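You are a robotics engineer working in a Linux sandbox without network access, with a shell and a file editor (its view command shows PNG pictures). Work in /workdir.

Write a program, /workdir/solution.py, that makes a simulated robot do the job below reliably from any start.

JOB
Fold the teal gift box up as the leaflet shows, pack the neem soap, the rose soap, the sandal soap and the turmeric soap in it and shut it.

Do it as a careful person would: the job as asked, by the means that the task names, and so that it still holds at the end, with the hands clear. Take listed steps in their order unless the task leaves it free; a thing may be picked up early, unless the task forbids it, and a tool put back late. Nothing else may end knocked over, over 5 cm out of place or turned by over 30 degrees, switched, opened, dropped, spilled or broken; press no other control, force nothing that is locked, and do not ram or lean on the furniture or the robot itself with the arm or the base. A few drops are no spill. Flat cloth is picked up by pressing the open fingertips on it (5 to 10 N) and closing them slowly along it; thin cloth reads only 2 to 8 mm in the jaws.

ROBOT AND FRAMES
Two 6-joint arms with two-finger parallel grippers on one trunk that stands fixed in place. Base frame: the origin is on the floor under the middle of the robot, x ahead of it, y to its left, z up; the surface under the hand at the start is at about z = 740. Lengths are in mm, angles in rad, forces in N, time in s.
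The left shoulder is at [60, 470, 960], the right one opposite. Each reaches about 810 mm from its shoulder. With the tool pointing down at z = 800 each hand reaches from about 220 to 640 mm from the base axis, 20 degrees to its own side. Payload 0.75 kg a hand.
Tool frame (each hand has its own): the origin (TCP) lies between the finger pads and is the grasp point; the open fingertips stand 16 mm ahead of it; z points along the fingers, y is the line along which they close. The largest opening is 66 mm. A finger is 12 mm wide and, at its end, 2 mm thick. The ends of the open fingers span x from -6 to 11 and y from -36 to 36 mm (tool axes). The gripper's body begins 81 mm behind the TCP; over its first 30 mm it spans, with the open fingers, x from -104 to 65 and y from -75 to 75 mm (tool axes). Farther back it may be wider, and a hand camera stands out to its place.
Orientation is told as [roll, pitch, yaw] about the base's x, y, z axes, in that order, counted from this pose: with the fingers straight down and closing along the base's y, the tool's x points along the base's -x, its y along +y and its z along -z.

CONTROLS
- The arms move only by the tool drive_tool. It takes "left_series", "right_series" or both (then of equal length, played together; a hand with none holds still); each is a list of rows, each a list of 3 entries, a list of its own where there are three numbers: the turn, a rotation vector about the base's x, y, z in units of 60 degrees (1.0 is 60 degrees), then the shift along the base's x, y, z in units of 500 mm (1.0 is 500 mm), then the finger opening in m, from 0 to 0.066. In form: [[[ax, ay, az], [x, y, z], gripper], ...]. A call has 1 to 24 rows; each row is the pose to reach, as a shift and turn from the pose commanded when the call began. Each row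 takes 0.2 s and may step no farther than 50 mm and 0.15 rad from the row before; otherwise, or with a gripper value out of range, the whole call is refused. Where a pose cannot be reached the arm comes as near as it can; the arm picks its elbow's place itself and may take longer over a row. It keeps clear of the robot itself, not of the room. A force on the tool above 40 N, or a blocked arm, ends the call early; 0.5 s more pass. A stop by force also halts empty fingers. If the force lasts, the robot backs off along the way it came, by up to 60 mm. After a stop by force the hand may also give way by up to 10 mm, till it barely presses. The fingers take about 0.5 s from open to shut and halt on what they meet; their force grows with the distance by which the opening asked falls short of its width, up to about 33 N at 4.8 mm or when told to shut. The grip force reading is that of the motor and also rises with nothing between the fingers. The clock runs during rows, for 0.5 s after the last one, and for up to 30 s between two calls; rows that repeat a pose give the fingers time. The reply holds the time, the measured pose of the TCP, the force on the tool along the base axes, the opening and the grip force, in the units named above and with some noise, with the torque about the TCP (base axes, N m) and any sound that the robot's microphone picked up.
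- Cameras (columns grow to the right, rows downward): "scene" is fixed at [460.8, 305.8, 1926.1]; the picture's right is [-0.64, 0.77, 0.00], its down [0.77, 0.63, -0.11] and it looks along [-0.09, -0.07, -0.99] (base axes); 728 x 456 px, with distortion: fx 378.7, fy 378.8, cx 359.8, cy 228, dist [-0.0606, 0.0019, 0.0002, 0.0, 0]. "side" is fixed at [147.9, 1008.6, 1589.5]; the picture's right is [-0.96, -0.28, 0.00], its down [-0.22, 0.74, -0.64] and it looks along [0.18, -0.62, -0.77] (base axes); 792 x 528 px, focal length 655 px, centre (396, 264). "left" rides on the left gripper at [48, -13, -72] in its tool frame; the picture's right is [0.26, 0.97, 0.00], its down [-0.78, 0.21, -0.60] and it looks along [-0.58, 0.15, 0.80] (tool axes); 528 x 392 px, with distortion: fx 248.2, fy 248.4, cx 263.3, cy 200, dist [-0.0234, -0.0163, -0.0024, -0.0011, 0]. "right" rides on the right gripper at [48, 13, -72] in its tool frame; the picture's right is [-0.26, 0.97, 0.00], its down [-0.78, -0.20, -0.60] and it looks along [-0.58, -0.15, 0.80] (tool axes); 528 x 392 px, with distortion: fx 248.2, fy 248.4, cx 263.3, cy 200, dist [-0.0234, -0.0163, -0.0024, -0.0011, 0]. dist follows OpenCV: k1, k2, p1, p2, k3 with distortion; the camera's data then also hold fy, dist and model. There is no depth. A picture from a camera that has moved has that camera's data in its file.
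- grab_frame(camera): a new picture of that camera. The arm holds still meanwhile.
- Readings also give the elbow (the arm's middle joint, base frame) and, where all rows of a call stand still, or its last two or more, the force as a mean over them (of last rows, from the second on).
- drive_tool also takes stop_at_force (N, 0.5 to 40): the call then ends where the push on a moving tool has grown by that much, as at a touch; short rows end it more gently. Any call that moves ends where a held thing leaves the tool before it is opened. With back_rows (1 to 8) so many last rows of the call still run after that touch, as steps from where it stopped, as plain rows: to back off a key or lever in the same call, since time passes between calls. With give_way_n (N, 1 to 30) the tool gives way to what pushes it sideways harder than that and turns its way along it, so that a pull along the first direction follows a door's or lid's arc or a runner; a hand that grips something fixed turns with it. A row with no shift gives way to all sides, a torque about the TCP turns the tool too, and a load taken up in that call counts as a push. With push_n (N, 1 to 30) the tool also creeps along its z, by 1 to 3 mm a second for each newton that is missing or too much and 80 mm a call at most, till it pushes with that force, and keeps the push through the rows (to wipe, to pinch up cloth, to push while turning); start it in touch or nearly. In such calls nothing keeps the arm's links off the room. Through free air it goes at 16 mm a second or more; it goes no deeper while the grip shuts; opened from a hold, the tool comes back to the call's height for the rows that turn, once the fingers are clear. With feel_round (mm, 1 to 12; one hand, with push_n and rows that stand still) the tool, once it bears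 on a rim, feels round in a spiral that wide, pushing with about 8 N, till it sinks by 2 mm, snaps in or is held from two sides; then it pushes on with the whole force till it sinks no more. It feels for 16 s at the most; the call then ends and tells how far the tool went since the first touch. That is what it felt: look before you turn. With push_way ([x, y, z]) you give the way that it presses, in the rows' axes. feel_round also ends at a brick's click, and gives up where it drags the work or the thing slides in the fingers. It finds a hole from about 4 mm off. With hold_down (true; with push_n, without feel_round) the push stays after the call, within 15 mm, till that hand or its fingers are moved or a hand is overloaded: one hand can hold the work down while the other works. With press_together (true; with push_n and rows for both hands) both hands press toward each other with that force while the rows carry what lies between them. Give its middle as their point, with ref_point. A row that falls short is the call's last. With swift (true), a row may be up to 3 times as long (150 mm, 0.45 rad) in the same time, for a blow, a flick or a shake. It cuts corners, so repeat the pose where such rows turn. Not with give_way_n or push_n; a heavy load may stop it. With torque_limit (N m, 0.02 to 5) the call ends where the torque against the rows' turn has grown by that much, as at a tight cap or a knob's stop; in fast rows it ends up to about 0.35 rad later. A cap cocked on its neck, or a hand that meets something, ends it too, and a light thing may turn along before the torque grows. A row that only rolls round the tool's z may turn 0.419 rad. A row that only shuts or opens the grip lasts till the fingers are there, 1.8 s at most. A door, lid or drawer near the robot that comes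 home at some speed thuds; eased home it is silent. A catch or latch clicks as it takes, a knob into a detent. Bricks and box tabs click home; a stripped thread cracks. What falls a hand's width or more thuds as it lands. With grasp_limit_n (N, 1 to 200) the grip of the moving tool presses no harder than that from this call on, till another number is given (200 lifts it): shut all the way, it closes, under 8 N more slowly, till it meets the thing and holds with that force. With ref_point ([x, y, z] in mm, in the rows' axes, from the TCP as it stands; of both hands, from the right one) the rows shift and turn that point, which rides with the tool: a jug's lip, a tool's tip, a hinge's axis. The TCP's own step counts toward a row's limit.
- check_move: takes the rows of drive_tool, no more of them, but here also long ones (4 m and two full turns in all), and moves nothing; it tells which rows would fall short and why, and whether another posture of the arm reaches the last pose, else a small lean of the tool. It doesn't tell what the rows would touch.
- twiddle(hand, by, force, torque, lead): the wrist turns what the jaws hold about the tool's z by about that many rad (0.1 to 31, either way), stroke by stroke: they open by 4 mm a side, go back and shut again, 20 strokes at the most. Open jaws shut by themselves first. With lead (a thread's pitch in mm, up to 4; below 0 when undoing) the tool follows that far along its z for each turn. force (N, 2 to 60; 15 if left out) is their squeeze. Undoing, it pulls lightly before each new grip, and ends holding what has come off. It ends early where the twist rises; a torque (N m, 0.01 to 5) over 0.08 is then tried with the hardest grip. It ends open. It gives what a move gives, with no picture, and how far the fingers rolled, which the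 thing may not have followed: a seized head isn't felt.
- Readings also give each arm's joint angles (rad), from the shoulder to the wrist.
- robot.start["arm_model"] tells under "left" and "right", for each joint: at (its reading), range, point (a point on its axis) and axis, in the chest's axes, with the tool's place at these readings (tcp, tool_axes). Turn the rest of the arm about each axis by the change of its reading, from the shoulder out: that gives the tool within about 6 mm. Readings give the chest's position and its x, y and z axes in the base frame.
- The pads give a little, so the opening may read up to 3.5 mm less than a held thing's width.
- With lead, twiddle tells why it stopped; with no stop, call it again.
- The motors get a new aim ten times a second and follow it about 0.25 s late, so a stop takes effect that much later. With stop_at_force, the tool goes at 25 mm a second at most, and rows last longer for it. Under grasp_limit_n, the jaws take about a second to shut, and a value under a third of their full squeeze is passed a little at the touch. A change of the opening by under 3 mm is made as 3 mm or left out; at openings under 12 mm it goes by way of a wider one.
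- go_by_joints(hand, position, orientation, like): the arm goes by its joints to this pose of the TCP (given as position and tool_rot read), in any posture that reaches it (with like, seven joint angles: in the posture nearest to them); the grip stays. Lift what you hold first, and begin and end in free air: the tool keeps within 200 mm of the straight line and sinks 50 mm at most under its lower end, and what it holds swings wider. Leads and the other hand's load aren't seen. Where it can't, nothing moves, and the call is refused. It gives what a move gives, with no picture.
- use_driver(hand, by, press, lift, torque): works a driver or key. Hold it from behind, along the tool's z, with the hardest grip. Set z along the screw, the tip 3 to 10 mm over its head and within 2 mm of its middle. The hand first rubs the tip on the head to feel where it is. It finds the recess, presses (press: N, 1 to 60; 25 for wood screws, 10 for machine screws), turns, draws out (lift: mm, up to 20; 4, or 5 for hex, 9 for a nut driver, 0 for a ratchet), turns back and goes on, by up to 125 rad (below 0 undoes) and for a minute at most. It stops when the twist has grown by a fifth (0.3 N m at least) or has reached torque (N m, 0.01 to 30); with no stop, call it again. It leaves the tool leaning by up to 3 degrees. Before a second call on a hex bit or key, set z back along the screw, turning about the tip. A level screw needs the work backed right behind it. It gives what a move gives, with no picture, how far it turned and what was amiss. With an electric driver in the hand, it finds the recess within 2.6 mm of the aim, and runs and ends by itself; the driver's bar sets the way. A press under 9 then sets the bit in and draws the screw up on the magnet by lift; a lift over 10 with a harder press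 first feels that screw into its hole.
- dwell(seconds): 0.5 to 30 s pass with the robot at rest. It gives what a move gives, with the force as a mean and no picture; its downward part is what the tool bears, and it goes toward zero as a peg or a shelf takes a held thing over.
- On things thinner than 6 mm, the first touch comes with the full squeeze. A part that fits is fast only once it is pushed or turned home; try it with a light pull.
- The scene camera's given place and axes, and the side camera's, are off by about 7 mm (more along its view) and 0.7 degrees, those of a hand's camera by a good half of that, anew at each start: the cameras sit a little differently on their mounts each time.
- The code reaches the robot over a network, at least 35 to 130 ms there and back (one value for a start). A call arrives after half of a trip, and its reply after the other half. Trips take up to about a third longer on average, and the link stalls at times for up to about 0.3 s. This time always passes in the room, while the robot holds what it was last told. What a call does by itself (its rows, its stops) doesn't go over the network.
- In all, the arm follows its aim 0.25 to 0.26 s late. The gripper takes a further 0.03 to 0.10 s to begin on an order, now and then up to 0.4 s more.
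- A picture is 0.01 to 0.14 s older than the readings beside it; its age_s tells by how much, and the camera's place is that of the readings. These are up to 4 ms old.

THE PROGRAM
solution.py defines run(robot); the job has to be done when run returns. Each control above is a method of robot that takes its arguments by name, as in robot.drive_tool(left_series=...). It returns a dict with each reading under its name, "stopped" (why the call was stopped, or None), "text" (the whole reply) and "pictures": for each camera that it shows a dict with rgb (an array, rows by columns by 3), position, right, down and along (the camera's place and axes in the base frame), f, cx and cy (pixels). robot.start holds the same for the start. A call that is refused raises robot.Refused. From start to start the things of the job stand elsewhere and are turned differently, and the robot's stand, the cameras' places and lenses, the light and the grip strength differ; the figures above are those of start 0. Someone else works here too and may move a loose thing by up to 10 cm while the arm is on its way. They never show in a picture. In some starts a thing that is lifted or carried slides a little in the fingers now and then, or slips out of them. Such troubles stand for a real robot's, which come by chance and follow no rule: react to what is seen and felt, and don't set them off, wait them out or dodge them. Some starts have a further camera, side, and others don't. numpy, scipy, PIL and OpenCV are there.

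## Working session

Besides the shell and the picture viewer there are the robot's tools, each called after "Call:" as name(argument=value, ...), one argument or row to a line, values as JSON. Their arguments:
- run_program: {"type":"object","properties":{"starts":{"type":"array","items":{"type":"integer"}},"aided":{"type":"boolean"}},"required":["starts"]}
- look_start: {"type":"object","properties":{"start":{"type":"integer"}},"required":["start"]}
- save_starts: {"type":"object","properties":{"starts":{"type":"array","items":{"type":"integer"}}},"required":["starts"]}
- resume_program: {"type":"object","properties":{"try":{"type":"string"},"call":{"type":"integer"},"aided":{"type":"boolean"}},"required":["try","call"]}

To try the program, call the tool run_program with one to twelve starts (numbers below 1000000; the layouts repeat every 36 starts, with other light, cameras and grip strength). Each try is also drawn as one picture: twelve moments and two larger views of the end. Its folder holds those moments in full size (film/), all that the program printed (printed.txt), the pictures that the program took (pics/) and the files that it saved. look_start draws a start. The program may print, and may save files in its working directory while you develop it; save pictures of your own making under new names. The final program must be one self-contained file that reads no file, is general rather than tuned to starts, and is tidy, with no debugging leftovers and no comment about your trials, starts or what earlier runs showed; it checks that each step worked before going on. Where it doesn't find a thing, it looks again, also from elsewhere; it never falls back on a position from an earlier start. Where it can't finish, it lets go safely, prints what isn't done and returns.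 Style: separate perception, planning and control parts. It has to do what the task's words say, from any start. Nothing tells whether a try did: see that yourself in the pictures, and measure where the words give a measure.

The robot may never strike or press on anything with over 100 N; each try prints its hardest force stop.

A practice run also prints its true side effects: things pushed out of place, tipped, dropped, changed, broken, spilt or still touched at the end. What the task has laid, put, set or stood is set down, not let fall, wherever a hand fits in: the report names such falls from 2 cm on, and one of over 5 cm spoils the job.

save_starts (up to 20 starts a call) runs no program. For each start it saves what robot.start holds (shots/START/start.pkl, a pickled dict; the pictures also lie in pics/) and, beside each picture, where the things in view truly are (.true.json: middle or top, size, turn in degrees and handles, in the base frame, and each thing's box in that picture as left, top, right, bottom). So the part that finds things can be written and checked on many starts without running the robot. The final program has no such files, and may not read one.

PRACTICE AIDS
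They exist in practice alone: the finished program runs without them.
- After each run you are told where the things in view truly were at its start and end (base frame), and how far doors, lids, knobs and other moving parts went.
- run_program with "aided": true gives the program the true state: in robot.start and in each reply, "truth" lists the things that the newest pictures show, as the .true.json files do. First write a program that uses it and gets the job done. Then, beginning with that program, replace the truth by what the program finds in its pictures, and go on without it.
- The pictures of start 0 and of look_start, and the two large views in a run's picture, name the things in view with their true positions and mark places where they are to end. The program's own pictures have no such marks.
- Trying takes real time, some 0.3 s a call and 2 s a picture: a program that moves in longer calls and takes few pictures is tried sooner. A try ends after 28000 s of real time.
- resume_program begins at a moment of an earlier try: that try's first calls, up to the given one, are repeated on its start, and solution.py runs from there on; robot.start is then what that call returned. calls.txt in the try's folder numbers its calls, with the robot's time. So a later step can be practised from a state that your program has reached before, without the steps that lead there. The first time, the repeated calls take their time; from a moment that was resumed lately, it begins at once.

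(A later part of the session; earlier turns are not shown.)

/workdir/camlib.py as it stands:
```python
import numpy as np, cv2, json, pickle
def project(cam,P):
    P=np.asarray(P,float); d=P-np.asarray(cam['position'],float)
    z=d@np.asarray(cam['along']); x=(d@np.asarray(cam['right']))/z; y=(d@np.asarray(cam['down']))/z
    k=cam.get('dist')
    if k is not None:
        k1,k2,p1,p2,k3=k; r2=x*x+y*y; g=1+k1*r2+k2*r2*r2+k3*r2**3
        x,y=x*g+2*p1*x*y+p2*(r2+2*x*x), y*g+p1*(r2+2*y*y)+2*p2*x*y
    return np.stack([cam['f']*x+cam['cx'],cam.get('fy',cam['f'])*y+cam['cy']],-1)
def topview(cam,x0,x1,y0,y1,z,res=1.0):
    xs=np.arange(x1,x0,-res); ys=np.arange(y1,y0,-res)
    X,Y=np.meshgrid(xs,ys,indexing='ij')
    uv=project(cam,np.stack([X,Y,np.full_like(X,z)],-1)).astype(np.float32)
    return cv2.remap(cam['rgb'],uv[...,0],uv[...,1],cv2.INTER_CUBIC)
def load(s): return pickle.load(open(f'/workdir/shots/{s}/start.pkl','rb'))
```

View /workdir/pics/m.png

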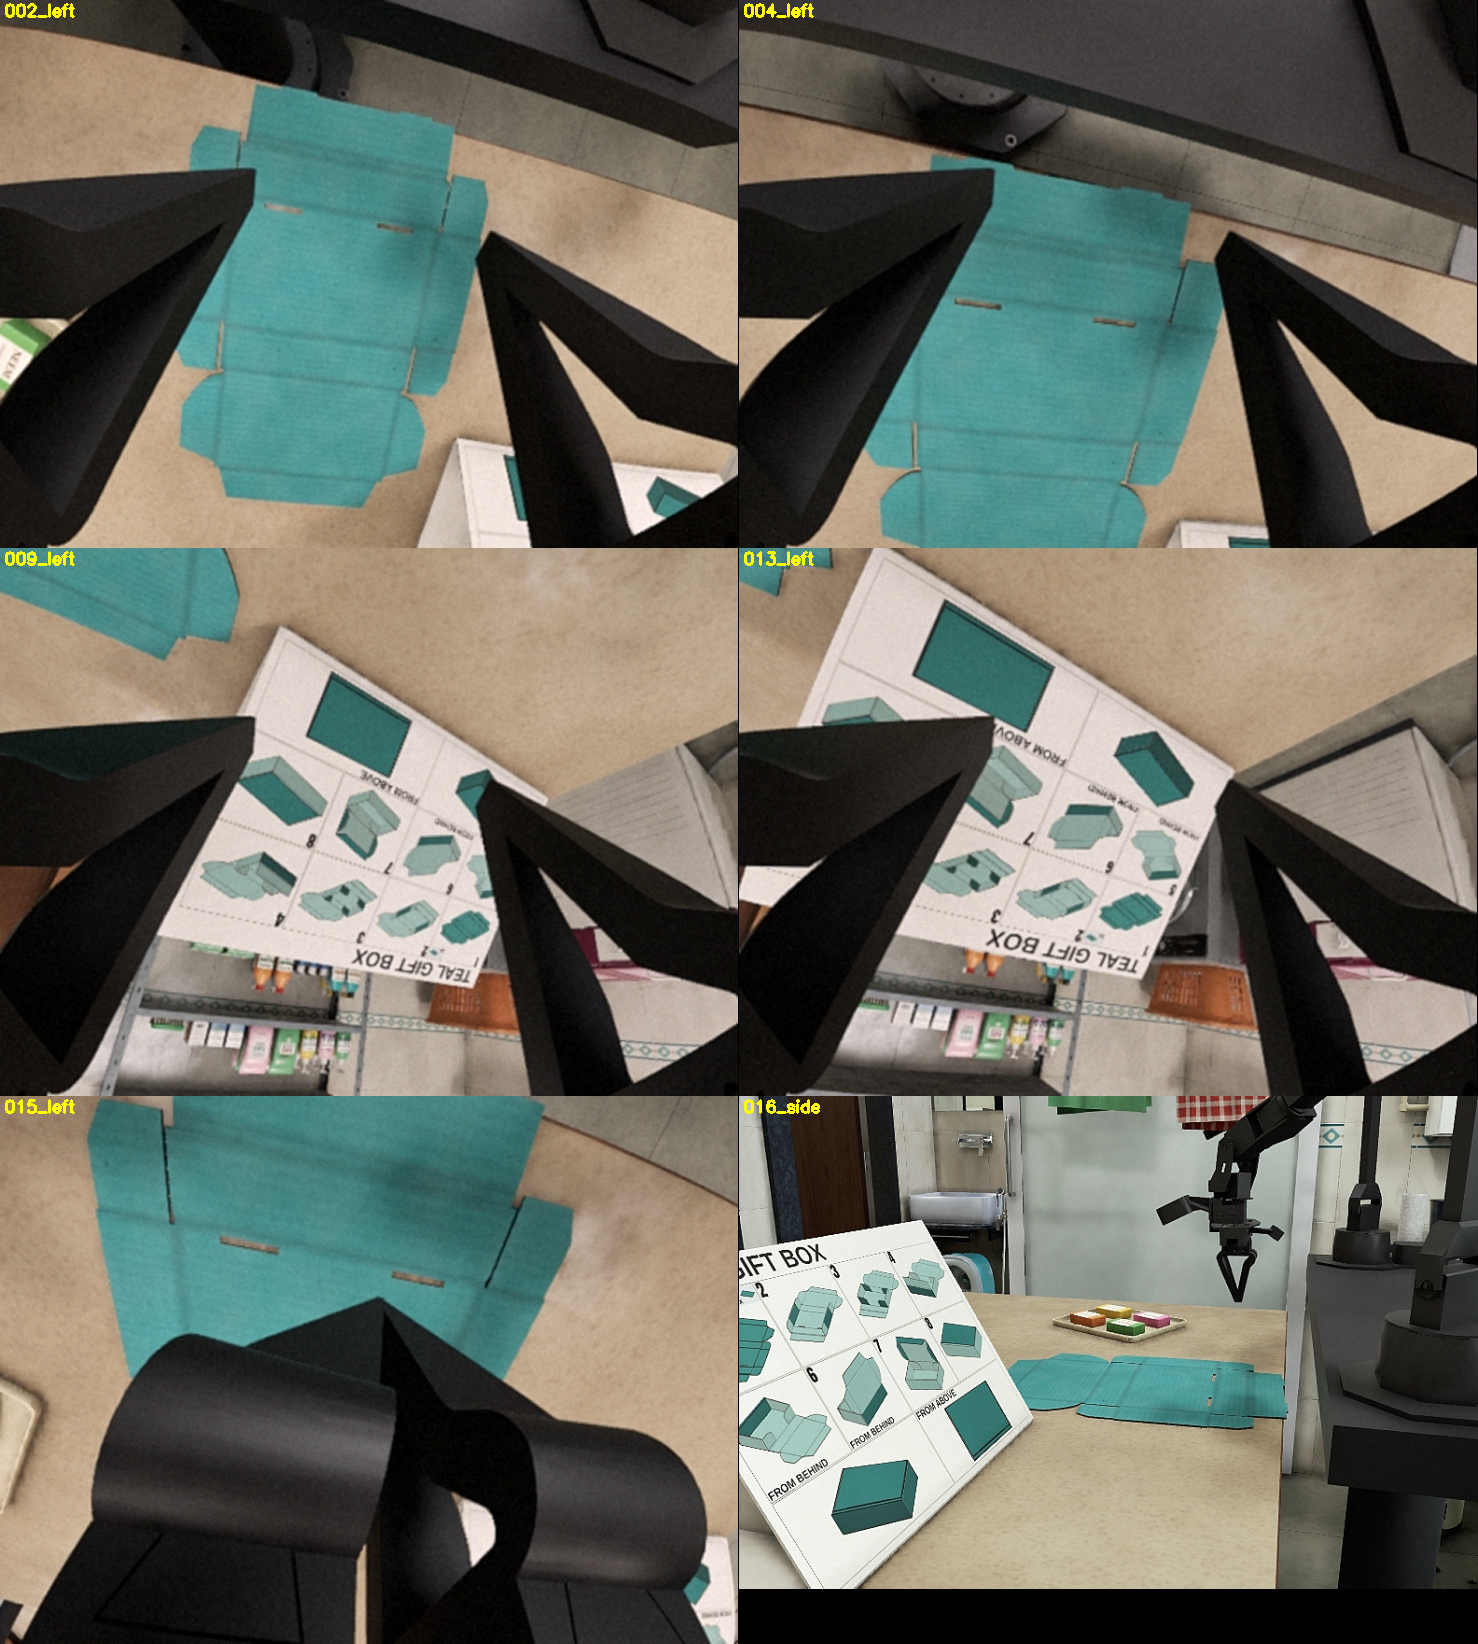

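```bash
mkdir -p /workdir/dev && cd /workdir/dev && cat > kin.py <<'E'
import numpy as np
from scipy.spatial.transform import Rotation as Rot
R0=np.diag([-1.,1,-1])
T0=np.array([[0,0,1.],[0,1,0],[-1,0,0]])
LU,OFF,LF,LT=305.85,0.1963,300.0,199.7
SH={'left':np.array([60,470,960.]),'right':np.array([60,-470,960.])}
SG={'left':np.array([-1,1,1,-1,1,-1.]),'right':np.ones(6)}
LO=np.array([-3.054,-1.815,0.035,-3.054,-1.8326,-3.054]); HI=np.array([3.054,1.2217,3.1067,3.054,2.199,3.054])
def rx(a): c,s=np.cos(a),np.sin(a); return np.array([[1,0,0],[0,c,-s],[0,s,c]])
def ry(a): c,s=np.cos(a),np.sin(a); return np.array([[c,0,s],[0,1,0],[-s,0,c]])
def rz(a): c,s=np.cos(a),np.sin(a); return np.array([[c,-s,0],[s,c,0],[0,0,1]])
def joints(r,h): return np.array(r[h+'_joint angles'],float)[[0,1,3,4,5,6]]*SG[h]
def pose(r,h): return np.array(r[h+'_position'],float), Rot.from_euler('xyz',r[h+'_tool_rot']).as_matrix()@R0
def chain(h,q):
    A=rz(q[0]); el=SH[h]+A@ry(q[1]+OFF)@[0,0,LU]
    F=A@ry(q[1]+q[2]-np.pi/2); w=el+F[:,0]*LF
    G=F@rx(q[3]); R=G@ry(q[4])@rx(q[5])@T0
    pts=np.array([SH[h],SH[h],el,w,w,w]); ax=np.array([[0,0,1],A[:,1],A[:,1],F[:,0],G[:,1],R[:,2]])
    return w+R[:,2]*LT,R,pts,ax
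def fk(h,q): return chain(h,q)[:2]
def jac(h,q):
    p,R,pts,ax=chain(h,q); return np.vstack([np.cross(ax,p-pts).T,ax.T])
def wrap(a): return (a+np.pi)%(2*np.pi)-np.pi
def ik(h,p,R,near=None):
    w=p-R[:,2]*LT-SH[h]; a=np.arctan2(w[1],w[0]); r=np.hypot(w[0],w[1]); d=np.hypot(r,w[2])
    if d>LU+LF-0.01: return None
    q2=np.arctan2(r,w[2])-np.arccos((LU*LU+d*d-LF*LF)/(2*LU*d))-OFF
    q3=np.pi-np.arccos((LU*LU+LF*LF-d*d)/(2*LU*LF))+OFF
    M=(rz(a)@ry(q2+q3-np.pi/2)).T@R@T0.T
    q5=np.arccos(np.clip(M[0,0],-1,1)); q4=np.arctan2(M[1,0],-M[2,0]); q6=np.arctan2(M[0,1],M[0,2])
    s=[np.array([a,q2,q3,q4,q5,q6]),np.array([a,q2,q3,wrap(q4+np.pi),-q5,wrap(q6+np.pi)])]
    if near is None: return s[0]
    return min(s,key=lambda q:np.abs(q-near).sum())
def margin(q): return -1 if q is None else min((q-LO).min(),(HI-q).min())
def eul(*e): return Rot.from_euler('xyz',np.radians(e)).as_matrix()@R0
E
cat > e2.py <<'E'
import pickle
def run(robot):
    r=robot.start; log=[]
    cmd={h:pose(r,h) for h in SH}
    def rows(p0,Ra,p1,Rb,g,n):
        rv=Rot.from_matrix(Rb@Ra.T).as_rotvec(); d=p1-p0
        return [[(rv*k/n/(np.pi/3)).tolist(),(d*k/n/500).tolist(),g] for k in range(1,n+1)]
    def go(h,p,R,g=0.066,pic=False,sp=35):
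        nonlocal r
        p=np.array(p,float); p0,Ra=cmd[h]
        n=int(max(np.linalg.norm(p-p0)/sp,np.linalg.norm(Rot.from_matrix(R@Ra.T).as_rotvec())/0.12))+1
        if n>24:
            go(h,(p+p0)/2,Rot.from_rotvec(Rot.from_matrix(R@Ra.T).as_rotvec()/2).as_matrix()@Ra,g); return go(h,p,R,g,pic)
        r=robot.drive_tool(**{h+'_series':rows(p0,Ra,p,R,g,n)})
        cmd[h]=(p,R)
        e={'h':h,'cmd':(p,R),'r':{k:v for k,v in r.items() if k not in('pictures','truth')}}
        if pic:
            e['r2']={k:v for k,v in robot.dwell(seconds=1.0).items() if k not in('pictures','truth')}
            e['pic']=robot.grab_frame(camera=h)['pictures'][h]
        log.append(e)
    rng=np.random.default_rng(1)
    box=[t for t in r['truth'] if t['name']=='teal gift box'][0]; c=np.array(box['centre'])
    for h in ['left','right']:
        o='right' if h=='left' else 'left'
        go(o,[300,SH[o][1]*0.9,1050],R0)
        q=joints(r,h); k=0
        while k<26:
            R=eul(rng.uniform(-35,35),rng.uniform(-35,35),0)@rz(rng.uniform(-1.4,1.4))
            al=R@np.array([-0.7,0,0.72])
            if al[2]>-0.5: continue
            tgt=c+[rng.uniform(-30,120),rng.uniform(-50,50),0]
            z=rng.uniform(830,960)
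            p=tgt+al*(z-tgt[2])/al[2]-R@[0,0,-25]; 
            qq=ik(h,p,R)
            if margin(qq)<0.15 or qq[4]<0.5 or abs(qq[3])>1.3 or p[0]<290 or p[2]<820 or abs(p[1])>230: continue
            go(h,p,R,[0.066,0.05,0.03][k%3],True); k+=1
        go(h,[330,SH[h][1]*0.3,900],R0)
        for ax in range(3):
            for d in [2,2,2,2,2,2,2,2,-2,-2,-2,-2,-2,-2,-2,-2,-2,-2]:
                p=cmd[h][0].copy(); p[ax]+=d; go(h,p,R0)
    pickle.dump({'log':log,'truth':robot.start['truth']},open('log.pkl','wb'))
E
cat kin.py e2.py > ../solution.py; python3 -c "
from kin import *
import pickle
for s in range(0,36,6):
  r=pickle.load(open(f'../shots/{s}/start.pkl','rb'))
  for h in SH:
    q=joints(r,h); p,R=fk(h,q); p1,R1=pose(r,h); print(np.round(p-p1,1),np.round(Rot.from_matrix(R@R1.T).as_rotvec(),3),np.round(ik(h,p1,R1)-q,3))
"
```

```text
[0.2 0.2 0.4] [-0.    -0.001  0.   ] [-0.     0.001 -0.    -0.001  0.    -0.   ]
[ 0.7  0.1 -0.2] [-0.001 -0.     0.002] [ 0.001 -0.002  0.002  0.001 -0.001  0.003]
[0.2 0.1 0.3] [-0.002  0.     0.002] [-0.001  0.001 -0.     0.002  0.001  0.001]
[-0.1 -0.2  0.5] [-0.001  0.001 -0.001] [ 0.    -0.     0.002 -0.    -0.003 -0.001]
[ 0.1  0.5 -0. ] [0.001 0.    0.   ] [-0.001  0.    -0.001 -0.001 -0.001 -0.001]
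[-0.   0.6 -0.1] [-0. -0.  0.] [-0.001 -0.002  0.002  0.    -0.    -0.001]
[-0.2 -0.3  0.2] [-0.     0.001 -0.002] [ 0.001 -0.     0.001  0.001 -0.001 -0.002]
[-0.2  0.5  0.2] [0.    0.    0.002] [-0.001 -0.001  0.002 -0.    -0.001  0.001]
[ 0.2 -0.  -0.3] [-0.  0.  0.] [-0.    -0.    -0.001  0.     0.001 -0.   ]
[-0.1  0.2 -0.2] [-0.001  0.001  0.   ] [-0.001 -0.001  0.001 -0.    -0.001 -0.   ]
[ 0.3  0.2 -0.6] [0.001 0.002 0.001] [-0.001 -0.002  0.001  0.001 -0.001  0.   ]
[ 0.2 -0.2 -0.5] [-0.     0.003  0.002] [ 0.001 -0.002  0.001 -0.002 -0.002  0.003]
```

Call:
run_program(
  starts=[9,10],
  aided=true,
)

```text
start 9: the program ran to its end; ended at 312 s after 268 calls; force stops 0; side effects: none; picture: runs/004_start9/film.png
truly, at the start (base frame, mm): teal gift box middle [342.0, 49.0, 741.0], turned -95.0 degrees; neem soap middle [480.0, -239.0, 754.0], turned -100.0 degrees; teal gift box inside top [344.0, 49.0, 743.0], turned -95.0 degrees; rose soap middle [399.0, -220.0, 754.0], turned -105.0 degrees; sandal soap middle [457.0, -340.0, 754.0], turned -107.0 degrees; turmeric soap middle [375.0, -321.0, 754.0], turned -101.0 degrees; teal gift box back wall middle [433.0, 41.0, 741.0], turned to 0.0 degrees (shut 90.0, open 0.0); guest soap tray middle [428.0, -280.0, 747.0], turned 167.0 degrees; teal gift box right side middle [331.0, -76.0, 741.0], turned to 0.0 degrees (shut 90.0, open 0.0); teal gift box front wall middle [252.0, 56.0, 741.0], turned to -0.0 degrees (shut 90.0, open 0.0); teal gift box right back ear middle [421.0, -84.0, 741.0], turned to 0.0 degrees (shut 90.0, open 0.0); teal gift box wall top middle [224.0, 59.0, 741.0], turned to -0.0 degrees (shut 90.0, open 0.0); teal gift box right front ear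 middle [239.0, -68.0, 741.0], turned to -0.0 degrees (shut 90.0, open 0.0); teal gift box left side middle [353.0, 174.0, 741.0], turned to -0.0 degrees (shut 90.0, open 0.0); teal gift box inner wall middle [198.0, 61.0, 741.0], turned to 0.0 degrees (shut 90.0, open 0.0); teal gift box lid middle [518.0, 34.0, 741.0], turned to 0.0 degrees (shut 90.0, open 0.0)
truly, at the end (base frame, mm): teal gift box middle [342.0, 49.0, 741.0], turned -95.0 degrees; neem soap middle [480.0, -239.0, 754.0], turned -100.0 degrees; teal gift box inside top [344.0, 49.0, 743.0], turned -95.0 degrees; rose soap middle [399.0, -220.0, 754.0], turned -105.0 degrees; sandal soap middle [457.0, -340.0, 754.0], turned -107.0 degrees; turmeric soap middle [375.0, -321.0, 754.0], turned -101.0 degrees; teal gift box right side middle [331.0, -76.0, 741.0], turned to 0.0 degrees (shut 90.0, open 0.0); teal gift box right front ear middle [239.0, -68.0, 741.0], turned to -0.0 degrees (shut 90.0, open 0.0); guest soap tray middle [428.0, -280.0, 747.0], turned 167.0 degrees; teal gift box right back ear middle [421.0, -84.0, 741.0], turned to 0.0 degrees (shut 90.0, open 0.0); teal gift box right lid wing middle [511.0, -81.0, 741.0], turned to 0.0 degrees (shut 90.0, open 0.0); teal gift box front wall middle [252.0, 56.0, 741.0], turned to -0.0 degrees (shut 90.0, open 0.0); teal gift box wall top middle [224.0, 59.0, 741.0], turned to -0.0 degrees (shut 90.0, open 0.0); teal gift box inner wall middle [198.0, 61.0, 741.0], turned to 0.0 degrees (shut 90.0, open 0.0); teal gift box back wall middle [433.0, 41.0, 741.0], turned to 0.0 degrees (shut 90.0, open 0.0); box leaflet middle [581.0, 515.0, 873.0], turned -89.0 degrees
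truly, parts that move: teal gift box back wall turns from 90 (shut) to 0 (open) degrees: 0 at the start, 0 to 0 on the way, 0 at the end; teal gift box right side turns from 90 (shut) to 0 (open) degrees: 0 at the start, 0 to 0 on the way, 0 at the end; teal gift box front wall turns from 90 (shut) to 0 (open) degrees: -0 at the start, -0 to -0 on the way, -0 at the end; teal gift box right back ear turns from 90 (shut) to 0 (open) degrees: 0 at the start, 0 to 0 on the way, 0 at the end; teal gift box wall top turns from 90 (shut) to 0 (open) degrees: -0 at the start, -0 to -0 on the way, -0 at the end; teal gift box right front ear turns from 90 (shut) to 0 (open) degrees: -0 at the start, -0 to -0 on the way, -0 at the end; teal gift box left side turns from 90 (shut) to 0 (open) degrees: -0 at the start, -0 to -0 on the way, -0 at the end; teal gift box inner wall turns from 90 (shut) to 0 (open) degrees: 0 at the start, 0 to 0 on the way, 0 at the end

start 10: the program ran to its end; ended at 322 s after 268 calls; force stops 1, the hardest at 40 N; side effects: none; picture: runs/004_start10/film.png
truly, at the start (base frame, mm): teal gift box middle [274.0, 34.0, 741.0], turned -83.0 degrees; neem soap middle [314.0, -264.0, 754.0], turned 48.0 degrees; teal gift box inside top [275.0, 34.0, 743.0], turned -83.0 degrees; rose soap middle [373.0, -323.0, 754.0], turned 43.0 degrees; sandal soap middle [387.0, -190.0, 754.0], turned 41.0 degrees; turmeric soap middle [446.0, -249.0, 754.0], turned 47.0 degrees; teal gift box back wall middle [364.0, 46.0, 741.0], turned to -0.0 degrees (shut 90.0, open 0.0); teal gift box right side middle [289.0, -91.0, 741.0], turned to 0.0 degrees (shut 90.0, open 0.0); teal gift box right back ear middle [379.0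, -79.0, 741.0], turned to 0.0 degrees (shut 90.0, open 0.0); teal gift box front wall middle [183.0, 23.0, 741.0], turned to -0.0 degrees (shut 90.0, open 0.0); teal gift box right front ear middle [198.0, -102.0, 741.0], turned to -0.0 degrees (shut 90.0, open 0.0); teal gift box wall top middle [156.0, 19.0, 741.0], turned to -0.0 degrees (shut 90.0, open 0.0); teal gift box lid middle [448.0, 56.0, 741.0], turned to -0.0 degrees (shut 90.0, open 0.0); teal gift box left side middle [258.0, 159.0, 741.0], turned to 0.0 degrees (shut 90.0, open 0.0); teal gift box inner wall middle [130.0, 16.0, 741.0], turned to -0.0 degrees (shut 90.0, open 0.0); teal gift box right lid wing middle [466.0, -57.0, 741.0], turned to 0.0 degrees (shut 90.0, open 0.0)
truly, at the end (base frame, mm): teal gift box middle [274.0, 34.0, 741.0], turned -83.0 degrees; neem soap middle [314.0, -264.0, 754.0], turned 48.0 degrees; teal gift box inside top [275.0, 34.0, 743.0], turned -83.0 degrees; rose soap middle [373.0, -323.0, 754.0], turned 43.0 degrees; sandal soap middle [387.0, -190.0, 754.0], turned 41.0 degrees; turmeric soap middle [446.0, -249.0, 754.0], turned 47.0 degrees; teal gift box right side middle [289.0, -91.0, 741.0], turned to 0.0 degrees (shut 90.0, open 0.0); teal gift box right back ear middle [379.0, -79.0, 741.0], turned to 0.0 degrees (shut 90.0, open 0.0); guest soap tray middle [380.0, -256.0, 747.0], turned -45.0 degrees; teal gift box right front ear middle [198.0, -102.0, 741.0], turned to -0.0 degrees (shut 90.0, open 0.0); teal gift box right lid wing middle [466.0, -57.0, 741.0], turned to 0.0 degrees (shut 90.0, open 0.0); teal gift box back wall middle [364.0, 46.0, 741.0], turned to -0.0 degrees (shut 90.0, open 0.0); teal gift box front wall middle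 [183.0, 23.0, 741.0], turned to -0.0 degrees (shut 90.0, open 0.0); teal gift box lid middle [448.0, 56.0, 741.0], turned to -0.0 degrees (shut 90.0, open 0.0); teal gift box wall top middle [156.0, 19.0, 741.0], turned to -0.0 degrees (shut 90.0, open 0.0); teal gift box inner wall middle [130.0, 16.0, 741.0], turned to -0.0 degrees (shut 90.0, open 0.0)
truly, parts that move: teal gift box back wall turns from 90 (shut) to 0 (open) degrees: -0 at the start, -0 to -0 on the way, -0 at the end; teal gift box right side turns from 90 (shut) to 0 (open) degrees: 0 at the start, 0 to 0 on the way, 0 at the end; teal gift box right back ear turns from 90 (shut) to 0 (open) degrees: 0 at the start, 0 to 0 on the way, 0 at the end; teal gift box front wall turns from 90 (shut) to 0 (open) degrees: -0 at the start, -0 to -0 on the way, -0 at the end; teal gift box right front ear turns from 90 (shut) to 0 (open) degrees: -0 at the start, -0 to -0 on the way, -0 at the end; teal gift box wall top turns from 90 (shut) to 0 (open) degrees: -0 at the start, -0 to -0 on the way, -0 at the end; teal gift box lid turns from 90 (shut) to 0 (open) degrees: -0 at the start, -0 to -0 on the way, -0 at the end; teal gift box left side turns from 90 (shut) to 0 (open) degrees: 0 at the start, 0 to 0 on the way, 0 at the end
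```

```bash
cd /workdir/dev; ls -la --time-style=full-iso ../runs/004_start9/{solution.py,log.pkl} ../runs/004_start10/{solution.py,log.pkl}; python3 -c "
from kin import *
import pickle
np.set_printoptions(linewidth=200,suppress=True,precision=1)
L=pickle.load(open('../runs/004_start9/log.pkl','rb'))['log']
prev={}
for i,e in enumerate(L[:84]):
    h=e['h']; q=joints(e['r'],h); qc=ik(h,*e['cmd'],q); p,R=pose(e['r'],h)
    d=qc-prev.get(h,qc); prev[h]=qc
    if i<16 or 27<i<64: print(i,h[0],'dp',p-e['cmd'][0],'dq(mrad)',np.round((q-qc)*1000).astype(int),'mv',np.round(d*1000).astype(int),'F',np.array(e['r'][h+'_force']), np.round((joints(e['r2'],h)-q)*1000).astype(int) if 'r2' in e else '')
L=pickle.load(open('../runs/004_start10/log.pkl','rb'))['log']
for i,e in enumerate(L):
    if e['r']['stopped']: print(i,e['h'],e['cmd'][0],e['r']['text'][:900])
"
```

```text
-rw-r--r-- 1 agent agent 32725939 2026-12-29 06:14:26.321245992 +0000 ../runs/004_start10/log.pkl
-rw-r--r-- 1 agent agent     4102 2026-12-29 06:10:42.068337516 +0000 ../runs/004_start10/solution.py
-rw-r--r-- 1 agent agent 32712809 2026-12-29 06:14:13.057246588 +0000 ../runs/004_start9/log.pkl
-rw-r--r-- 1 agent agent     4102 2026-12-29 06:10:42.655907288 +0000 ../runs/004_start9/solution.py
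0 r dp [5.6 2.8 0.2] dq(mrad) [  6  25 -23   0   4   4] mv [0 0 0 0 0 0] F [12.7  3.4  4.3] 
1 l dp [-2.2  2.   9.7] dq(mrad) [ -8 -39  35  24 -15  -8] mv [0 0 0 0 0 0] F [ 2.4 -4.2  5.4] [ 1  6  0 -7 -2 -1]
2 l dp [-2.1  4.  -5.3] dq(mrad) [ 14  18  -5 -26  22   8] mv [ -85 -297  517  474   87 1606] F [ 10.5 -15.8  -3.1] [ 0 -2  7  2 -3  3]
3 l dp [-2.1  2.1 -0.5] dq(mrad) [ 5  4  0 -2 21 -8] mv [ 449 -332  447 -682 -318  -17] F [12.4 -8.4 -1.8] [ 1 -2  3 -4 -4  0]
4 l dp [-0.8  3.8  7.7] dq(mrad) [ 10 -39  48 -18 -20   5] mv [ -370   723 -1002   504   721  -539] F [-14.2  19.6   0.7] [  0   5 -11   2   7  -4]
5 l dp [-3.8  3.4 -4.4] dq(mrad) [ -6  -1  10  16   1 -13] mv [  141  -562   911  -514 -1099  -368] F [ 11.2 -12.2  -4. ] [ 2 -1  4 -1 -4  0]
6 l dp [-2.6  3.6  6.9] dq(mrad) [  8 -33  35 -20  -8  -1] mv [-218  467 -758  735  908  646] F [-12.4  19.4   0.2] [-2  2 -2  1  1  0]
7 l dp [-3.4  0.5 -2. ] dq(mrad) [  1  12   0  -7  17 -13] mv [ 498 -412  763 -738 -409  509] F [13.2 -8.1 -5.1] [ 1 -2  4 -3  0  2]
8 l dp [-0.4  4.5  3.5] dq(mrad) [ -5 -13  12  26   9 -12] mv [ -444   285  -622   536  -183 -2669] F [-11.4  18.1   0.3] [ 0  3 -7  2  4 -4]
9 l dp [-5.5  1.1 -7.2] dq(mrad) [ -1   9  17 -12  -4  -7] mv [ 252 -206  265 -247  251 1939] F [ 7.1 -7.  -6.2] [ 0 -2  1  0  2  2]
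10 l dp [-0.4  7.   4.5] dq(mrad) [ -2 -24  18  48  12 -46] mv [ -299    46   113   128  -827 -1610] F [-5.   9.9  3.8] [-2  0  0  4 -3 -6]
11 l dp [-4.4  1.9  4.5] dq(mrad) [ -5 -41  64   1 -36  -5] mv [  90  347 -739   61  947  722] F [-17.2  21.2  -0.8] [ 0  1 -4  0  4  2]
12 l dp [-0.7  3.2  3.8] dq(mrad) [ -3 -29  35  24 -13  -1] mv [ 219   19 -139 -418  276 -257] F [-23.2  18.4  -3.7] [ 2  0 -1 -4  0  0]
13 l dp [ 0.8  1.7 -4.5] dq(mrad) [ 16  23 -14 -23  22   3] mv [-218 -453  741  518 -158 1464] F [ 12.2 -16.1  -0.6] [ 0 -4  3  2 -1  3]
14 l dp [-3.1  7.4  7.3] dq(mrad) [ -1 -38  44  11  -8  -2] mv [   26   254  -170  -205  -381 -1266] F [-11.   13.8   2.7] [ 0  2 -4  0  0  0]
15 l dp [-6.1  4.7  5.5] dq(mrad) [ -8 -39  49  17 -17 -11] mv [ 114   49  -61 -332  -16   93] F [-10.9  11.8   3.3] [ 2  2 -2 -5  0  2]
28 l dp [-2.3  2.6 -2.1] dq(mrad) [ 2  2  4 -7  7  6] mv [ 4  4 -6  0  2  4] F [ 7.3 -7.  -1.3] 
29 l dp [-4.2  2.7 -2. ] dq(mrad) [-2 -2 10 -7  5  2] mv [ 4  4 -6  0  2  4] F [ 3.2 -3.3 -2.7] 
30 l dp [-4.8  3.5 -1.7] dq(mrad) [-1 -6 16 -7  3  4] mv [ 4  4 -6  0  2  4] F [-3.9  3.6 -5.7] 
31 l dp [-4.6  3.1 -0.1] dq(mrad) [ -2 -11  17  -7   1   3] mv [ 4  4 -6  0  2  4] F [-4.9  4.9 -5.5] 
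32 l dp [-3.9  2.2  1.8] dq(mrad) [ -1 -15  14  -7   1   4] mv [ 4  4 -6  0  2  4] F [-6.5  7.7 -3.8] 
33 l dp [-3.9  2.   4. ] dq(mrad) [ -2 -19  16  -7   1   3] mv [ 4  4 -6  0  2  4] F [-7.8  9.  -2.8] 
34 l dp [-4.7  2.2  4.2] dq(mrad) [ -3 -22  20  -5  -1   2] mv [ 3  4 -6  0  2  3] F [-8.   7.8 -3. ] 
35 l dp [-4.5  1.3  7.1] dq(mrad) [ -4 -25  16  -5   3   0] mv [ 3  4 -6  0  2  3] F [-9.5 10.8 -2.9] 
36 l dp [-2.4  1.2  7.1] dq(mrad) [  0 -21  10  -5   5   4] mv [-3 -4  6  0 -2 -3] F [-2.7  2.6  0.3] 
37 l dp [-0.4  1.3  7.1] dq(mrad) [  3 -18   4  -5   7   7] mv [-3 -4  6  0 -2 -3] F [ 5.  -4.5  2.3] 
38 l dp [-0.4  2.2  4.8] dq(mrad) [  6 -14   4  -5  10   9] mv [-4 -4  6  0 -2 -4] F [ 7.5 -6.5  1.9] 
39 l dp [-0.2  1.8  4.4] dq(mrad) [  5 -10  -1  -5  10   9] mv [-4 -4  6  0 -2 -4] F [ 8.4 -6.9  2.6] 
40 l dp [0.4 1.9 3.5] dq(mrad) [ 6 -7 -3 -5 10 11] mv [-4 -4  6  0 -2 -4] F [ 7.8 -7.4  2.3] 
41 l dp [0.3 2.3 1.1] dq(mrad) [ 5 -3  0 -5 10 10] mv [-4 -4  6  0 -2 -4] F [ 8.3 -9.6  0.3] 
42 l dp [0.  2.3 0.2] dq(mrad) [ 6  1 -3 -5 11  9] mv [-4 -4  6  0 -2 -4] F [ 10.7 -10.5  -0.9] 
43 l dp [ 0.3  2.8 -1. ] dq(mrad) [ 8  5 -2 -5 14 10] mv [-4 -4  6  0 -2 -4] F [ 11.4 -12.   -0.7] 
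44 l dp [-0.3  3.1 -1.5] dq(mrad) [ 6  2  1 -5 12  9] mv [-4 -4  6  0 -2 -4] F [ 12.  -13.2  -1.5] 
45 l dp [-0.9  3.6 -1.4] dq(mrad) [ 6  1  3 -5 12 10] mv [-4 -4  6  0 -2 -4] F [ 12.4 -12.1  -0.8] 
46 l dp [-1.7  2.3 -2. ] dq(mrad) [ 3  4  2 -5  9  7] mv [ 3 -5  7  0 -3  3] F [ 10.6 -13.4  -1. ] 
47 l dp [-2.1  0.8 -1.6] dq(mrad) [ 0  5 -2 -5 12  4] mv [ 3 -5  7  0 -3  3] F [ 10.5 -12.8  -1. ] 
48 l dp [-2.2  0.1 -1.4] dq(mrad) [-1  5 -2 -5 11  2] mv [ 3 -5  7  0 -2  3] F [  9.8 -13.6  -2.2] 
49 l dp [-2.4  0.4 -1.9] dq(mrad) [-2  5 -2 -5 10  3] mv [ 3 -5  7  0 -2  3] F [ 10.  -13.5  -0.4] 
50 l dp [-2.3  0.6 -2.1] dq(mrad) [-2  7 -2 -5 10  3] mv [ 3 -5  7  0 -2  3] F [  9.2 -13.7  -0.1] 
51 l dp [-2.5  1.1 -2. ] dq(mrad) [-1  5  0 -5 10  4] mv [ 3 -5  7  0 -2  3] F [ 10.1 -13.9  -1.2] 
52 l dp [-2.1  0.8 -2.2] dq(mrad) [-1  5 -2 -5 10  4] mv [ 3 -5  7  0 -2  3] F [  9.  -12.3  -0.8] 
53 l dp [-2.7  1.2 -1.7] dq(mrad) [-1  5  1 -5  9  4] mv [ 3 -4  7  0 -2  3] F [ 10.2 -12.3  -1.1] 
54 l dp [-2.7  3.3 -1.7] dq(mrad) [ 3  0  9 -5  7  8] mv [-3  4 -7  0  2 -3] F [ 5.8 -6.8 -2.3] 
55 l dp [-2.7  5.2 -1.5] dq(mrad) [ 6 -6 14 -5  5 11] mv [-3  5 -7  0  2 -3] F [-1.8  2.5 -4.2] 
56 l dp [-1.1  5.   0.5] dq(mrad) [  9 -11  12  -5   3  12] mv [-3  5 -7  0  2 -3] F [-4.4  6.5 -5.7] 
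57 l dp [-2.1  5.8  1.1] dq(mrad) [  8 -16  19  -5   1  12] mv [-3  5 -7  0  2 -3] F [-4.9  7.1 -4.5] 
58 l dp [-1.2  5.6  3.2] dq(mrad) [  9 -20  17  -5   2  13] mv [-3  5 -7  0  2 -3] F [-4.9  6.6 -3.2] 
59 l dp [-1.2  5.2  5. ] dq(mrad) [  7 -25  17  -5   2  11] mv [-3  5 -7  0  2 -3] F [-7.1  9.4 -2.8] 
60 l dp [-1.1  4.5  6.6] dq(mrad) [  7 -27  17  -5  -1  10] mv [-3  5 -7  0  3 -3] F [-7.7 12.4 -1.7] 
61 l dp [-1.1  3.8  7.3] dq(mrad) [  6 -29  17  -5   0  10] mv [-3  5 -7  0  3 -3] F [-8.7 12.  -3.2] 
62 l dp [-1.4  4.1  6.8] dq(mrad) [  6 -28  20  -5  -3   9] mv [-3  5 -7  0  3 -3] F [-8.5 12.6 -1.7] 
63 l dp [-1.8  3.8  7.5] dq(mrad) [  5 -29  17  -5   0   9] mv [-3  5 -7  0  3 -3] F [-9.2 12.1 -1.8] 
26 left [366.2 -49.8 864.5] time: 109.5
left_position: [324.4, 54.8, 862.4]
left_tool_rot: [0.209, 0.513, -0.436]
left_force: [19.6, -28.4, -3.9]
left_moment: [-0.05, 0.08, 0.03]
left_width: 50.0
left_grip_force: 0.1
left_joint angles: [0.976, 1.115, 0.0, 0.475, 0.08, 2.098, 0.504]
left_elbow: [226.0, 224.9, 1038.1]
left hand out of reach, approached as far as the arm can: row 9 (row 9: joint 5 at its end (1 is at the shoulder); short by 11.0 mm and 0.122 rad)
right_position: [300.2, -423.5, 1050.7]
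right_tool_rot: [0.0, -0.004, 0.003]
right_force: [0.5, 0.4, -0.4]
right_moment: [0.02, 0.01, -0.01]
right_width: 66.0
right_grip_force: 0.0
right_joint angles: [0.192, -0.379, 0.0, 1.984, 0.0, 1.534, 0.187]
right_elbow: [4.7, -481.0, 1261.1]
left joints allow a turn about the tool's z of: [3.491, -2.443]
chest position: [-0.0, -0.0, 960.0]
chest axes: [[1.0, 0.0, 0.0], [0.0, 1.0, 0.0], [0.0, 0.0, 1.0]]
stops so far: 1,
```

```bash
cd /workdir/dev; python3 -c "
from kin import *
import pickle
np.set_printoptions(linewidth=200,suppress=True,precision=2)
for run in ['004_start9','004_start10']:
  L=pickle.load(open(f'../runs/{run}/log.pkl','rb'))['log']
  for hh in SH:
    T=[];E=[];Q=[];D=[];prev=None;P=[]
    for i,e in enumerate(L):
        h=e['h']
        if h!=hh: continue
        if e['r']['stopped']: break
        r=e.get('r2',e['r']); q=joints(r,h); qc=ik(h,*e['cmd'],q)
        J=jac(h,q); J[:3]/=1000
        T.append(J.T@np.r_[r[h+'_force'],r[h+'_moment']]); E.append(q-qc); Q.append(q); P.append('pic' in e)
        p,R=e['cmd']
        if prev is None: D.append(np.zeros(6))
        else:
            Rm=Rot.from_rotvec(Rot.from_matrix(prev[1]@R.T).as_rotvec()*0.15).as_matrix()@R
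            D.append(qc-ik(h,p+(prev[0]-p)*0.15,Rm,qc))
        prev=e['cmd']
    T,E,Q,D,P=map(np.array,(T,E,Q,D,P))
    print(run,hh,len(T))
    for j in range(6):
        A=np.c_[T[:,j],np.ones(len(T))]; c=np.linalg.lstsq(A,E[:,j],rcond=None)[0]
        m=P&(np.abs(D[:,j])>0.02)
        tp=T[m&(D[:,j]>0),j]; tn=T[m&(D[:,j]<0),j]; ep=E[m&(D[:,j]>0),j]*1000; en=E[m&(D[:,j]<0),j]*1000
        print(j,'kp %.1f off %.1f res %.1f'%(1/c[0],c[1]*1000,np.std(A@c-E[:,j])*1000),'| tau+ %.2f±%.2f tau- %.2f±%.2f | e+ %.0f±%.0f e- %.0f±%.0f'%(tp.mean(),tp.std(),tn.mean(),tn.std(),ep.mean(),ep.std(),en.mean(),en.std()))
"
```

```text
004_start9 left 82
0 kp 282.6 off 2.2 res 4.4 | tau+ 0.01±1.37 tau- 0.10±0.47 | e+ 4±4 e- 4±9
1 kp -501.8 off -10.1 res 15.1 | tau+ 1.62±1.02 tau- 0.14±0.31 | e+ -25±9 e- 10±7
2 kp 392.0 off 10.2 res 9.2 | tau+ -4.08±0.74 tau- 5.09±1.07 | e+ -2±11 e- 23±17
3 kp 67.3 off -4.2 res 12.3 | tau+ -0.03±0.20 tau- -0.00±0.51 | e+ -0±27 e- -1±15
4 kp -350.1 off 5.4 res 7.7 | tau+ 2.60±3.26 tau- -0.14±2.85 | e+ 0±19 e- 7±11
5 kp -31.9 off 2.4 res 10.6 | tau+ -0.03±0.03 tau- 0.03±0.06 | e+ 3±8 e- -13±18Traceback (most recent call last):
  File "<string>", line 20, in <module>
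    D.append(qc-ik(h,p+(prev[0]-p)*0.15,Rm,qc))
             ~~^~~~~~~~~~~~~~~~~~~~~~~~~~~~~~~
TypeError: unsupported operand type(s) for -: 'float' and 'NoneType'
```

```bash
cd /workdir/dev; cat > fitplay.py <<'E'
from kin import *
import pickle
from scipy.optimize import least_squares
np.set_printoptions(linewidth=200,suppress=True,precision=1)
def grav(h,q):
    p,R,pts,ax=chain(h,q); g=np.array([0,0,-9.81]); 
    ms=[(0.8,(pts[1]+pts[2])/2,2),(0.75,(pts[2]+pts[3])/2,3),(1.0,pts[3]+R[:,2]*85,6)]
    return np.array([sum(ax[j]@np.cross((c-pts[j])/1000,m*g) for m,c,k in ms if j<k) for j in range(6)])
if __name__=='__main__':
 for run in ['004_start9','004_start10']:
  L=pickle.load(open(f'../runs/{run}/log.pkl','rb'))['log']
  for hh in SH:
    S=[];prev=None
    for e in L:
        if e['h']!=hh: continue
        if e['r']['stopped']: break
        r=e.get('r2',e['r']); q=joints(r,hh); p,R=e['cmd']; path=[]
        qc=ik(hh,p,R,q)
        if prev is not None:
            for t in np.linspace(1,0,9)[1:-1]:
                Rm=Rot.from_rotvec(Rot.from_matrix(prev[1]@R.T).as_rotvec()*t).as_matrix()@R
                k=ik(hh,p+(prev[0]-p)*t,Rm,qc)
                if k is not None: path.append(k)
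        path.append(qc); prev=e['cmd']
        S.append((q,np.array(path),np.linalg.inv(jac(hh,qc)),grav(hh,qc),R,'pic' in e))
    def res(x):
        d=np.abs(x[:6])/1000; sag=x[6:12]/1000; dl=x[18:24]/1000; out=[]; y=S[0][1][-1].copy()
        for q,path,Ji,g,R,_ in S:
            w=d+dl*np.abs(g)
            for k in path: y=np.clip(y,k-w,k+w)
            out.append(q-(y+sag*g+Ji@np.r_[x[12:15],R@x[15:18]/1000]))
        return np.r_[np.array(out)[1:].ravel()*1000,x[6:12]*0.1,x[18:24]*0.3]
    s=least_squares(res,np.r_[5,15,10,5,5,5,np.zeros(18)],loss='soft_l1',f_scale=3)
    r=res(s.x)[:-12].reshape(-1,6); P=np.array([t[5] for t in S])[1:]
    print(run,hh,len(S),'dead',s.x[:6],'+load',s.x[18:24],'sag',s.x[6:12],'off',s.x[12:18],'\n   res big',r[P].std(0),'small',r[~P].std(0) if (~P).any() else '')
    if run[-1]=='9' and hh=='left': print(r[:26].round().astype(int).T); print(np.array([t[3] for t in S[:4]]))
E
python3 fitplay.py
```

```text
004_start9 left 82 dead [ 3.1  7.1 -0.   1.8  4.5  3.2] +load [-0.   1.5  2.2  2.7 -8.2  0. ] sag [-0.   3.2  1.  12.7  4.   0. ] off [ -0.7   0.6  13.1  20.7 -13.    2.1] 
   res big [2.5 3.8 5.5 2.2 3.4 3.1] small [1.9 1.5 2.8 0.8 2.4 2. ]
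[[ 2  1  2  2 -3 -4  1 -3  3  0  4  5  0  1 -3  0 -1 -4 -3 -2  3 -3  1 -1  1  3]
 [ 0 -3 -1 -5 -4  1  6 -4 -1 -5  2  2 -5 -4 -4 -6 -5 -5 -7  6 -1  4  1  1  0  3]
 [ 7  4 -6  3  4 -2 -8 10 -1  7 -9 -4  2  5  8  2  4  4  8  1  4 -6 -1  7 -7 -4]
 [-1  2 -2  4  0  0  1  0 -1 -3  1 -2 -2 -3 -1  3 -4 -3  0  2  3  3  2 -2 -1 -2]
 [-1 -2 -1 -1 -6 -1  0 -1 -1 -8  5  3  0 -5 -5  3  1  0 -9 -1  3 -3  2 -2  3  3]
 [ 1 -4 -3 -3 -5 -9  2 -4  0  2  0  2  3  4 -4 -3 -5 -6  0 -4 -3 -4 -2 -1 -4  3]]
[[ 0.   9.6  3.9  0.3 -0.1 -0. ]
 [ 0.   7.9  3.4 -0.  -0.3  0. ]
 [ 0.   6.2  3.4  0.4 -0.2 -0. ]
 [ 0.   9.4  3.4  0.1 -0.5 -0. ]]
004_start9 right 82 dead [-18.6   0.1   3.2 579.4 253.8   8.3] +load [  0.   -5.7   1.7  95.1 -12.7   0. ] sag [   0.     0.5   55.  -317.9   79.2   -0. ] off [  76.4  -94.     7.8 -136.7  262.6  447.6] 
   res big [113.9 154.8 339.8 667.  378.9 640.6] small [12.  11.3  3.6  6.7 11.3  8.5]
004_start10 left 25 dead [ 2.3 15.1 10.3  2.5  4.2  5.4] +load [-0.   0.8 -1.3  0.7  2.7  0. ] sag [ 0.   3.2  1.1  8.   1.6 -0. ] off [  0.5  -1.   13.2  22.9 -11.2  -0.7] 
   res big [1.3 2.5 4.  2.5 4.2 3. ] small 
004_start10 right 82 dead [2.  7.8 0.  2.8 4.9 3.7] +load [ 0.   1.5  2.1 -1.7  0.8  0. ] sag [ 0.   3.   1.5  6.7  3.1 -0. ] off [  0.9  -0.7   3.6  -2.2 -14.3  -6. ] 
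   res big [1.2 6.2 5.1 1.4 4.4 2.9] small [1.  1.4 1.5 1.3 1.  0.9]
```

```bash
cd /workdir/dev; cat > flatfit.py <<'E'
import sys; sys.path.insert(0,'..')
from kin import *
from camlib import project
import cv2,pickle
from scipy.optimize import least_squares
from scipy.ndimage import map_coordinates
HALF=[(-168,0),(-168,37),(-171,39),(-171,71),(-168,73),(-168,97),(-121,97),(-121,104),(-121,139),(-100,149.5),(98,149.5),(117,139),(117,104),(117,100),(124,114),(140,127),(165,135),(222,135),(234,98),(238,93),(277,82),(277,0)]
def teal(rgb):
    f=rgb.astype(np.float32); s=f.sum(2)+30
    return ((f[...,1]+f[...,2])/2-f[...,0])/s, f.mean(2)
def samples(half,step=5):
    P=np.array(half+[(u,-v) for u,v in half[::-1]],float); pts=[];ns=[]
    for a,b in zip(P,np.roll(P,-1,0)):
        L=np.linalg.norm(b-a)
        if L<8: continue
        n=int(L/step); t=(b-a)/L
        for k in range(n): pts.append(a+(b-a)*(k+.5)/n); ns.append([-t[1],t[0]])
    return np.array(pts),np.array(ns)
def moved(cam,x):
    R=Rot.from_rotvec(x[3:]/1000).as_matrix(); c=dict(cam); c['position']=np.array(cam['position'])+x[:3]
    for k in('right','down','along'): c[k]=R@np.array(cam[k])
    return c
def fit(cam,c,yaw,half=HALF,x=None):
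    T,V=teal(cam['rgb']); pts,ns=samples(half); Rz=rz(yaw)
    W=np.c_[pts,np.zeros(len(pts))]@Rz.T+[c[0],c[1],0]; N=np.c_[ns,np.zeros(len(pts))]@Rz.T
    face=((np.array(cam['position'])-W)*N).sum(1)>0
    W[:,2]=np.where(face,740.3,742.8)
    x=np.zeros(6) if x is None else x
    for rng in [30,22,14,8,5,3,3]:
        cm=moved(cam,x); uv=project(cm,W); n=project(cm,W+N*0.5)-uv
        t=project(cm,W+np.cross(N,[0,0,1])*0.5)-uv; t/=np.linalg.norm(t,axis=1)[:,None]
        n2=np.c_[-t[:,1],t[:,0]]; n2*=np.sign((n2*n).sum(1))[:,None]
        s=np.arange(-rng-3,rng+3.1,0.5); Q=uv[:,None]+s[None,:,None]*n2[:,None]
        pr=map_coordinates(T,[Q[...,1],Q[...,0]],order=1,cval=np.nan); pv=map_coordinates(V,[Q[...,1],Q[...,0]],order=1,cval=0)
        g=np.nan_to_num(pr[:,4:-8]-pr[:,8:-4]); g*=(pr[:,:-12]>0.09)&(pr[:,12:]<-0.02)&(pv[:,12:]>70)
        k=g.argmax(1); i=np.arange(len(k)); ok=g[i,k]>0.08
        lo=pr[i,k+12]; hi=pr[i,k]; fr=np.array([np.clip((pr[j,k[j]:k[j]+13]-lo[j])/(hi[j]-lo[j]+1e-9),0,1).sum() for j in i])
        d=s[k]+(fr-0.5)*0.5; tg=uv+d[:,None]*n2
        if ok.sum()<30: return None
        f=lambda y: np.r_[((project(moved(cam,y),W[ok])-tg[ok])*n2[ok]).sum(1),y[:3]/50,y[3:]/300]
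        r=least_squares(f,x,loss='cauchy',f_scale=max(0.4,rng/6)); x=r.x
    return x,np.median(np.abs(r.fun[:-6])),ok.sum()
def boxpose(truth):
    th={t['name']:t for t in truth}; b=th['teal gift box']; return np.array(b['centre'],float),np.radians(b['yaw']+90)
if __name__=='__main__':
    us=np.arange(290,-190,-0.33); vs=np.arange(160,-160,-0.33); U,Vv=np.meshgrid(us,vs,indexing='ij'); acc=0;wt=0
    for run in ['004_start9','004_start10']:
        D=pickle.load(open(f'../runs/{run}/log.pkl','rb')); c,yaw=boxpose(D['truth'])
        for e in D['log']:
            if 'pic' not in e: continue
            o=fit(e['pic'],c,yaw)
            if o is None or o[1]>1.0 or o[2]<90: continue
            cm=moved(e['pic'],o[0]); W=np.stack([U,Vv,np.zeros_like(U)],-1)@rz(yaw).T+[c[0],c[1],742.5]
            uv=project(cm,W).astype(np.float32); im=cv2.remap(cm['rgb'],uv[...,0],uv[...,1],cv2.INTER_CUBIC).astype(np.float32)
            ok=cv2.erode((cm['rgb'].max(2)>75).astype(np.uint8),np.ones((1,1))); ok=cv2.morphologyEx(ok,cv2.MORPH_CLOSE,np.ones((7,7))); ok=cv2.erode(ok,np.ones((9,9)))
            d=np.linalg.norm(W-cm['position'],axis=-1); dep=(W-cm['position'])@cm['along']
            w=cv2.remap(ok,uv[...,0],uv[...,1],cv2.INTER_NEAREST)*(dep>0.55*d)*(200/d)**6*((cm['position'][2]-742)/d)**4
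            acc=acc+im*w[...,None]; wt=wt+w
    im=(acc/(wt[...,None]+1e-9)).clip(0,255).astype(np.uint8); np.save('mosaic.npy',im)
    im=im[...,::-1].copy()
    for u in range(-180,290,20): y=int((290-u)/0.33); cv2.line(im,(0,y),(12,y),(0,0,255),1); cv2.putText(im,str(u),(14,y+4),0,0.4,(0,0,255))
    for v in range(-140,150,20): x=int((160-v)/0.33); cv2.line(im,(x,0),(x,12),(0,0,255),1); cv2.putText(im,str(v),(x-10,24),0,0.4,(0,0,255))
    for u,v in HALF:
        for s in(1,-1): cv2.circle(im,(int((160-s*v)/0.33),int((290-u)/0.33)),2,(0,0,255),-1)
    cv2.imwrite('../pics/m.png',im)
E
time python3 flatfit.py
```

```text
real	0m23.992s
user	0m21.574s
sys	0m3.388s
```

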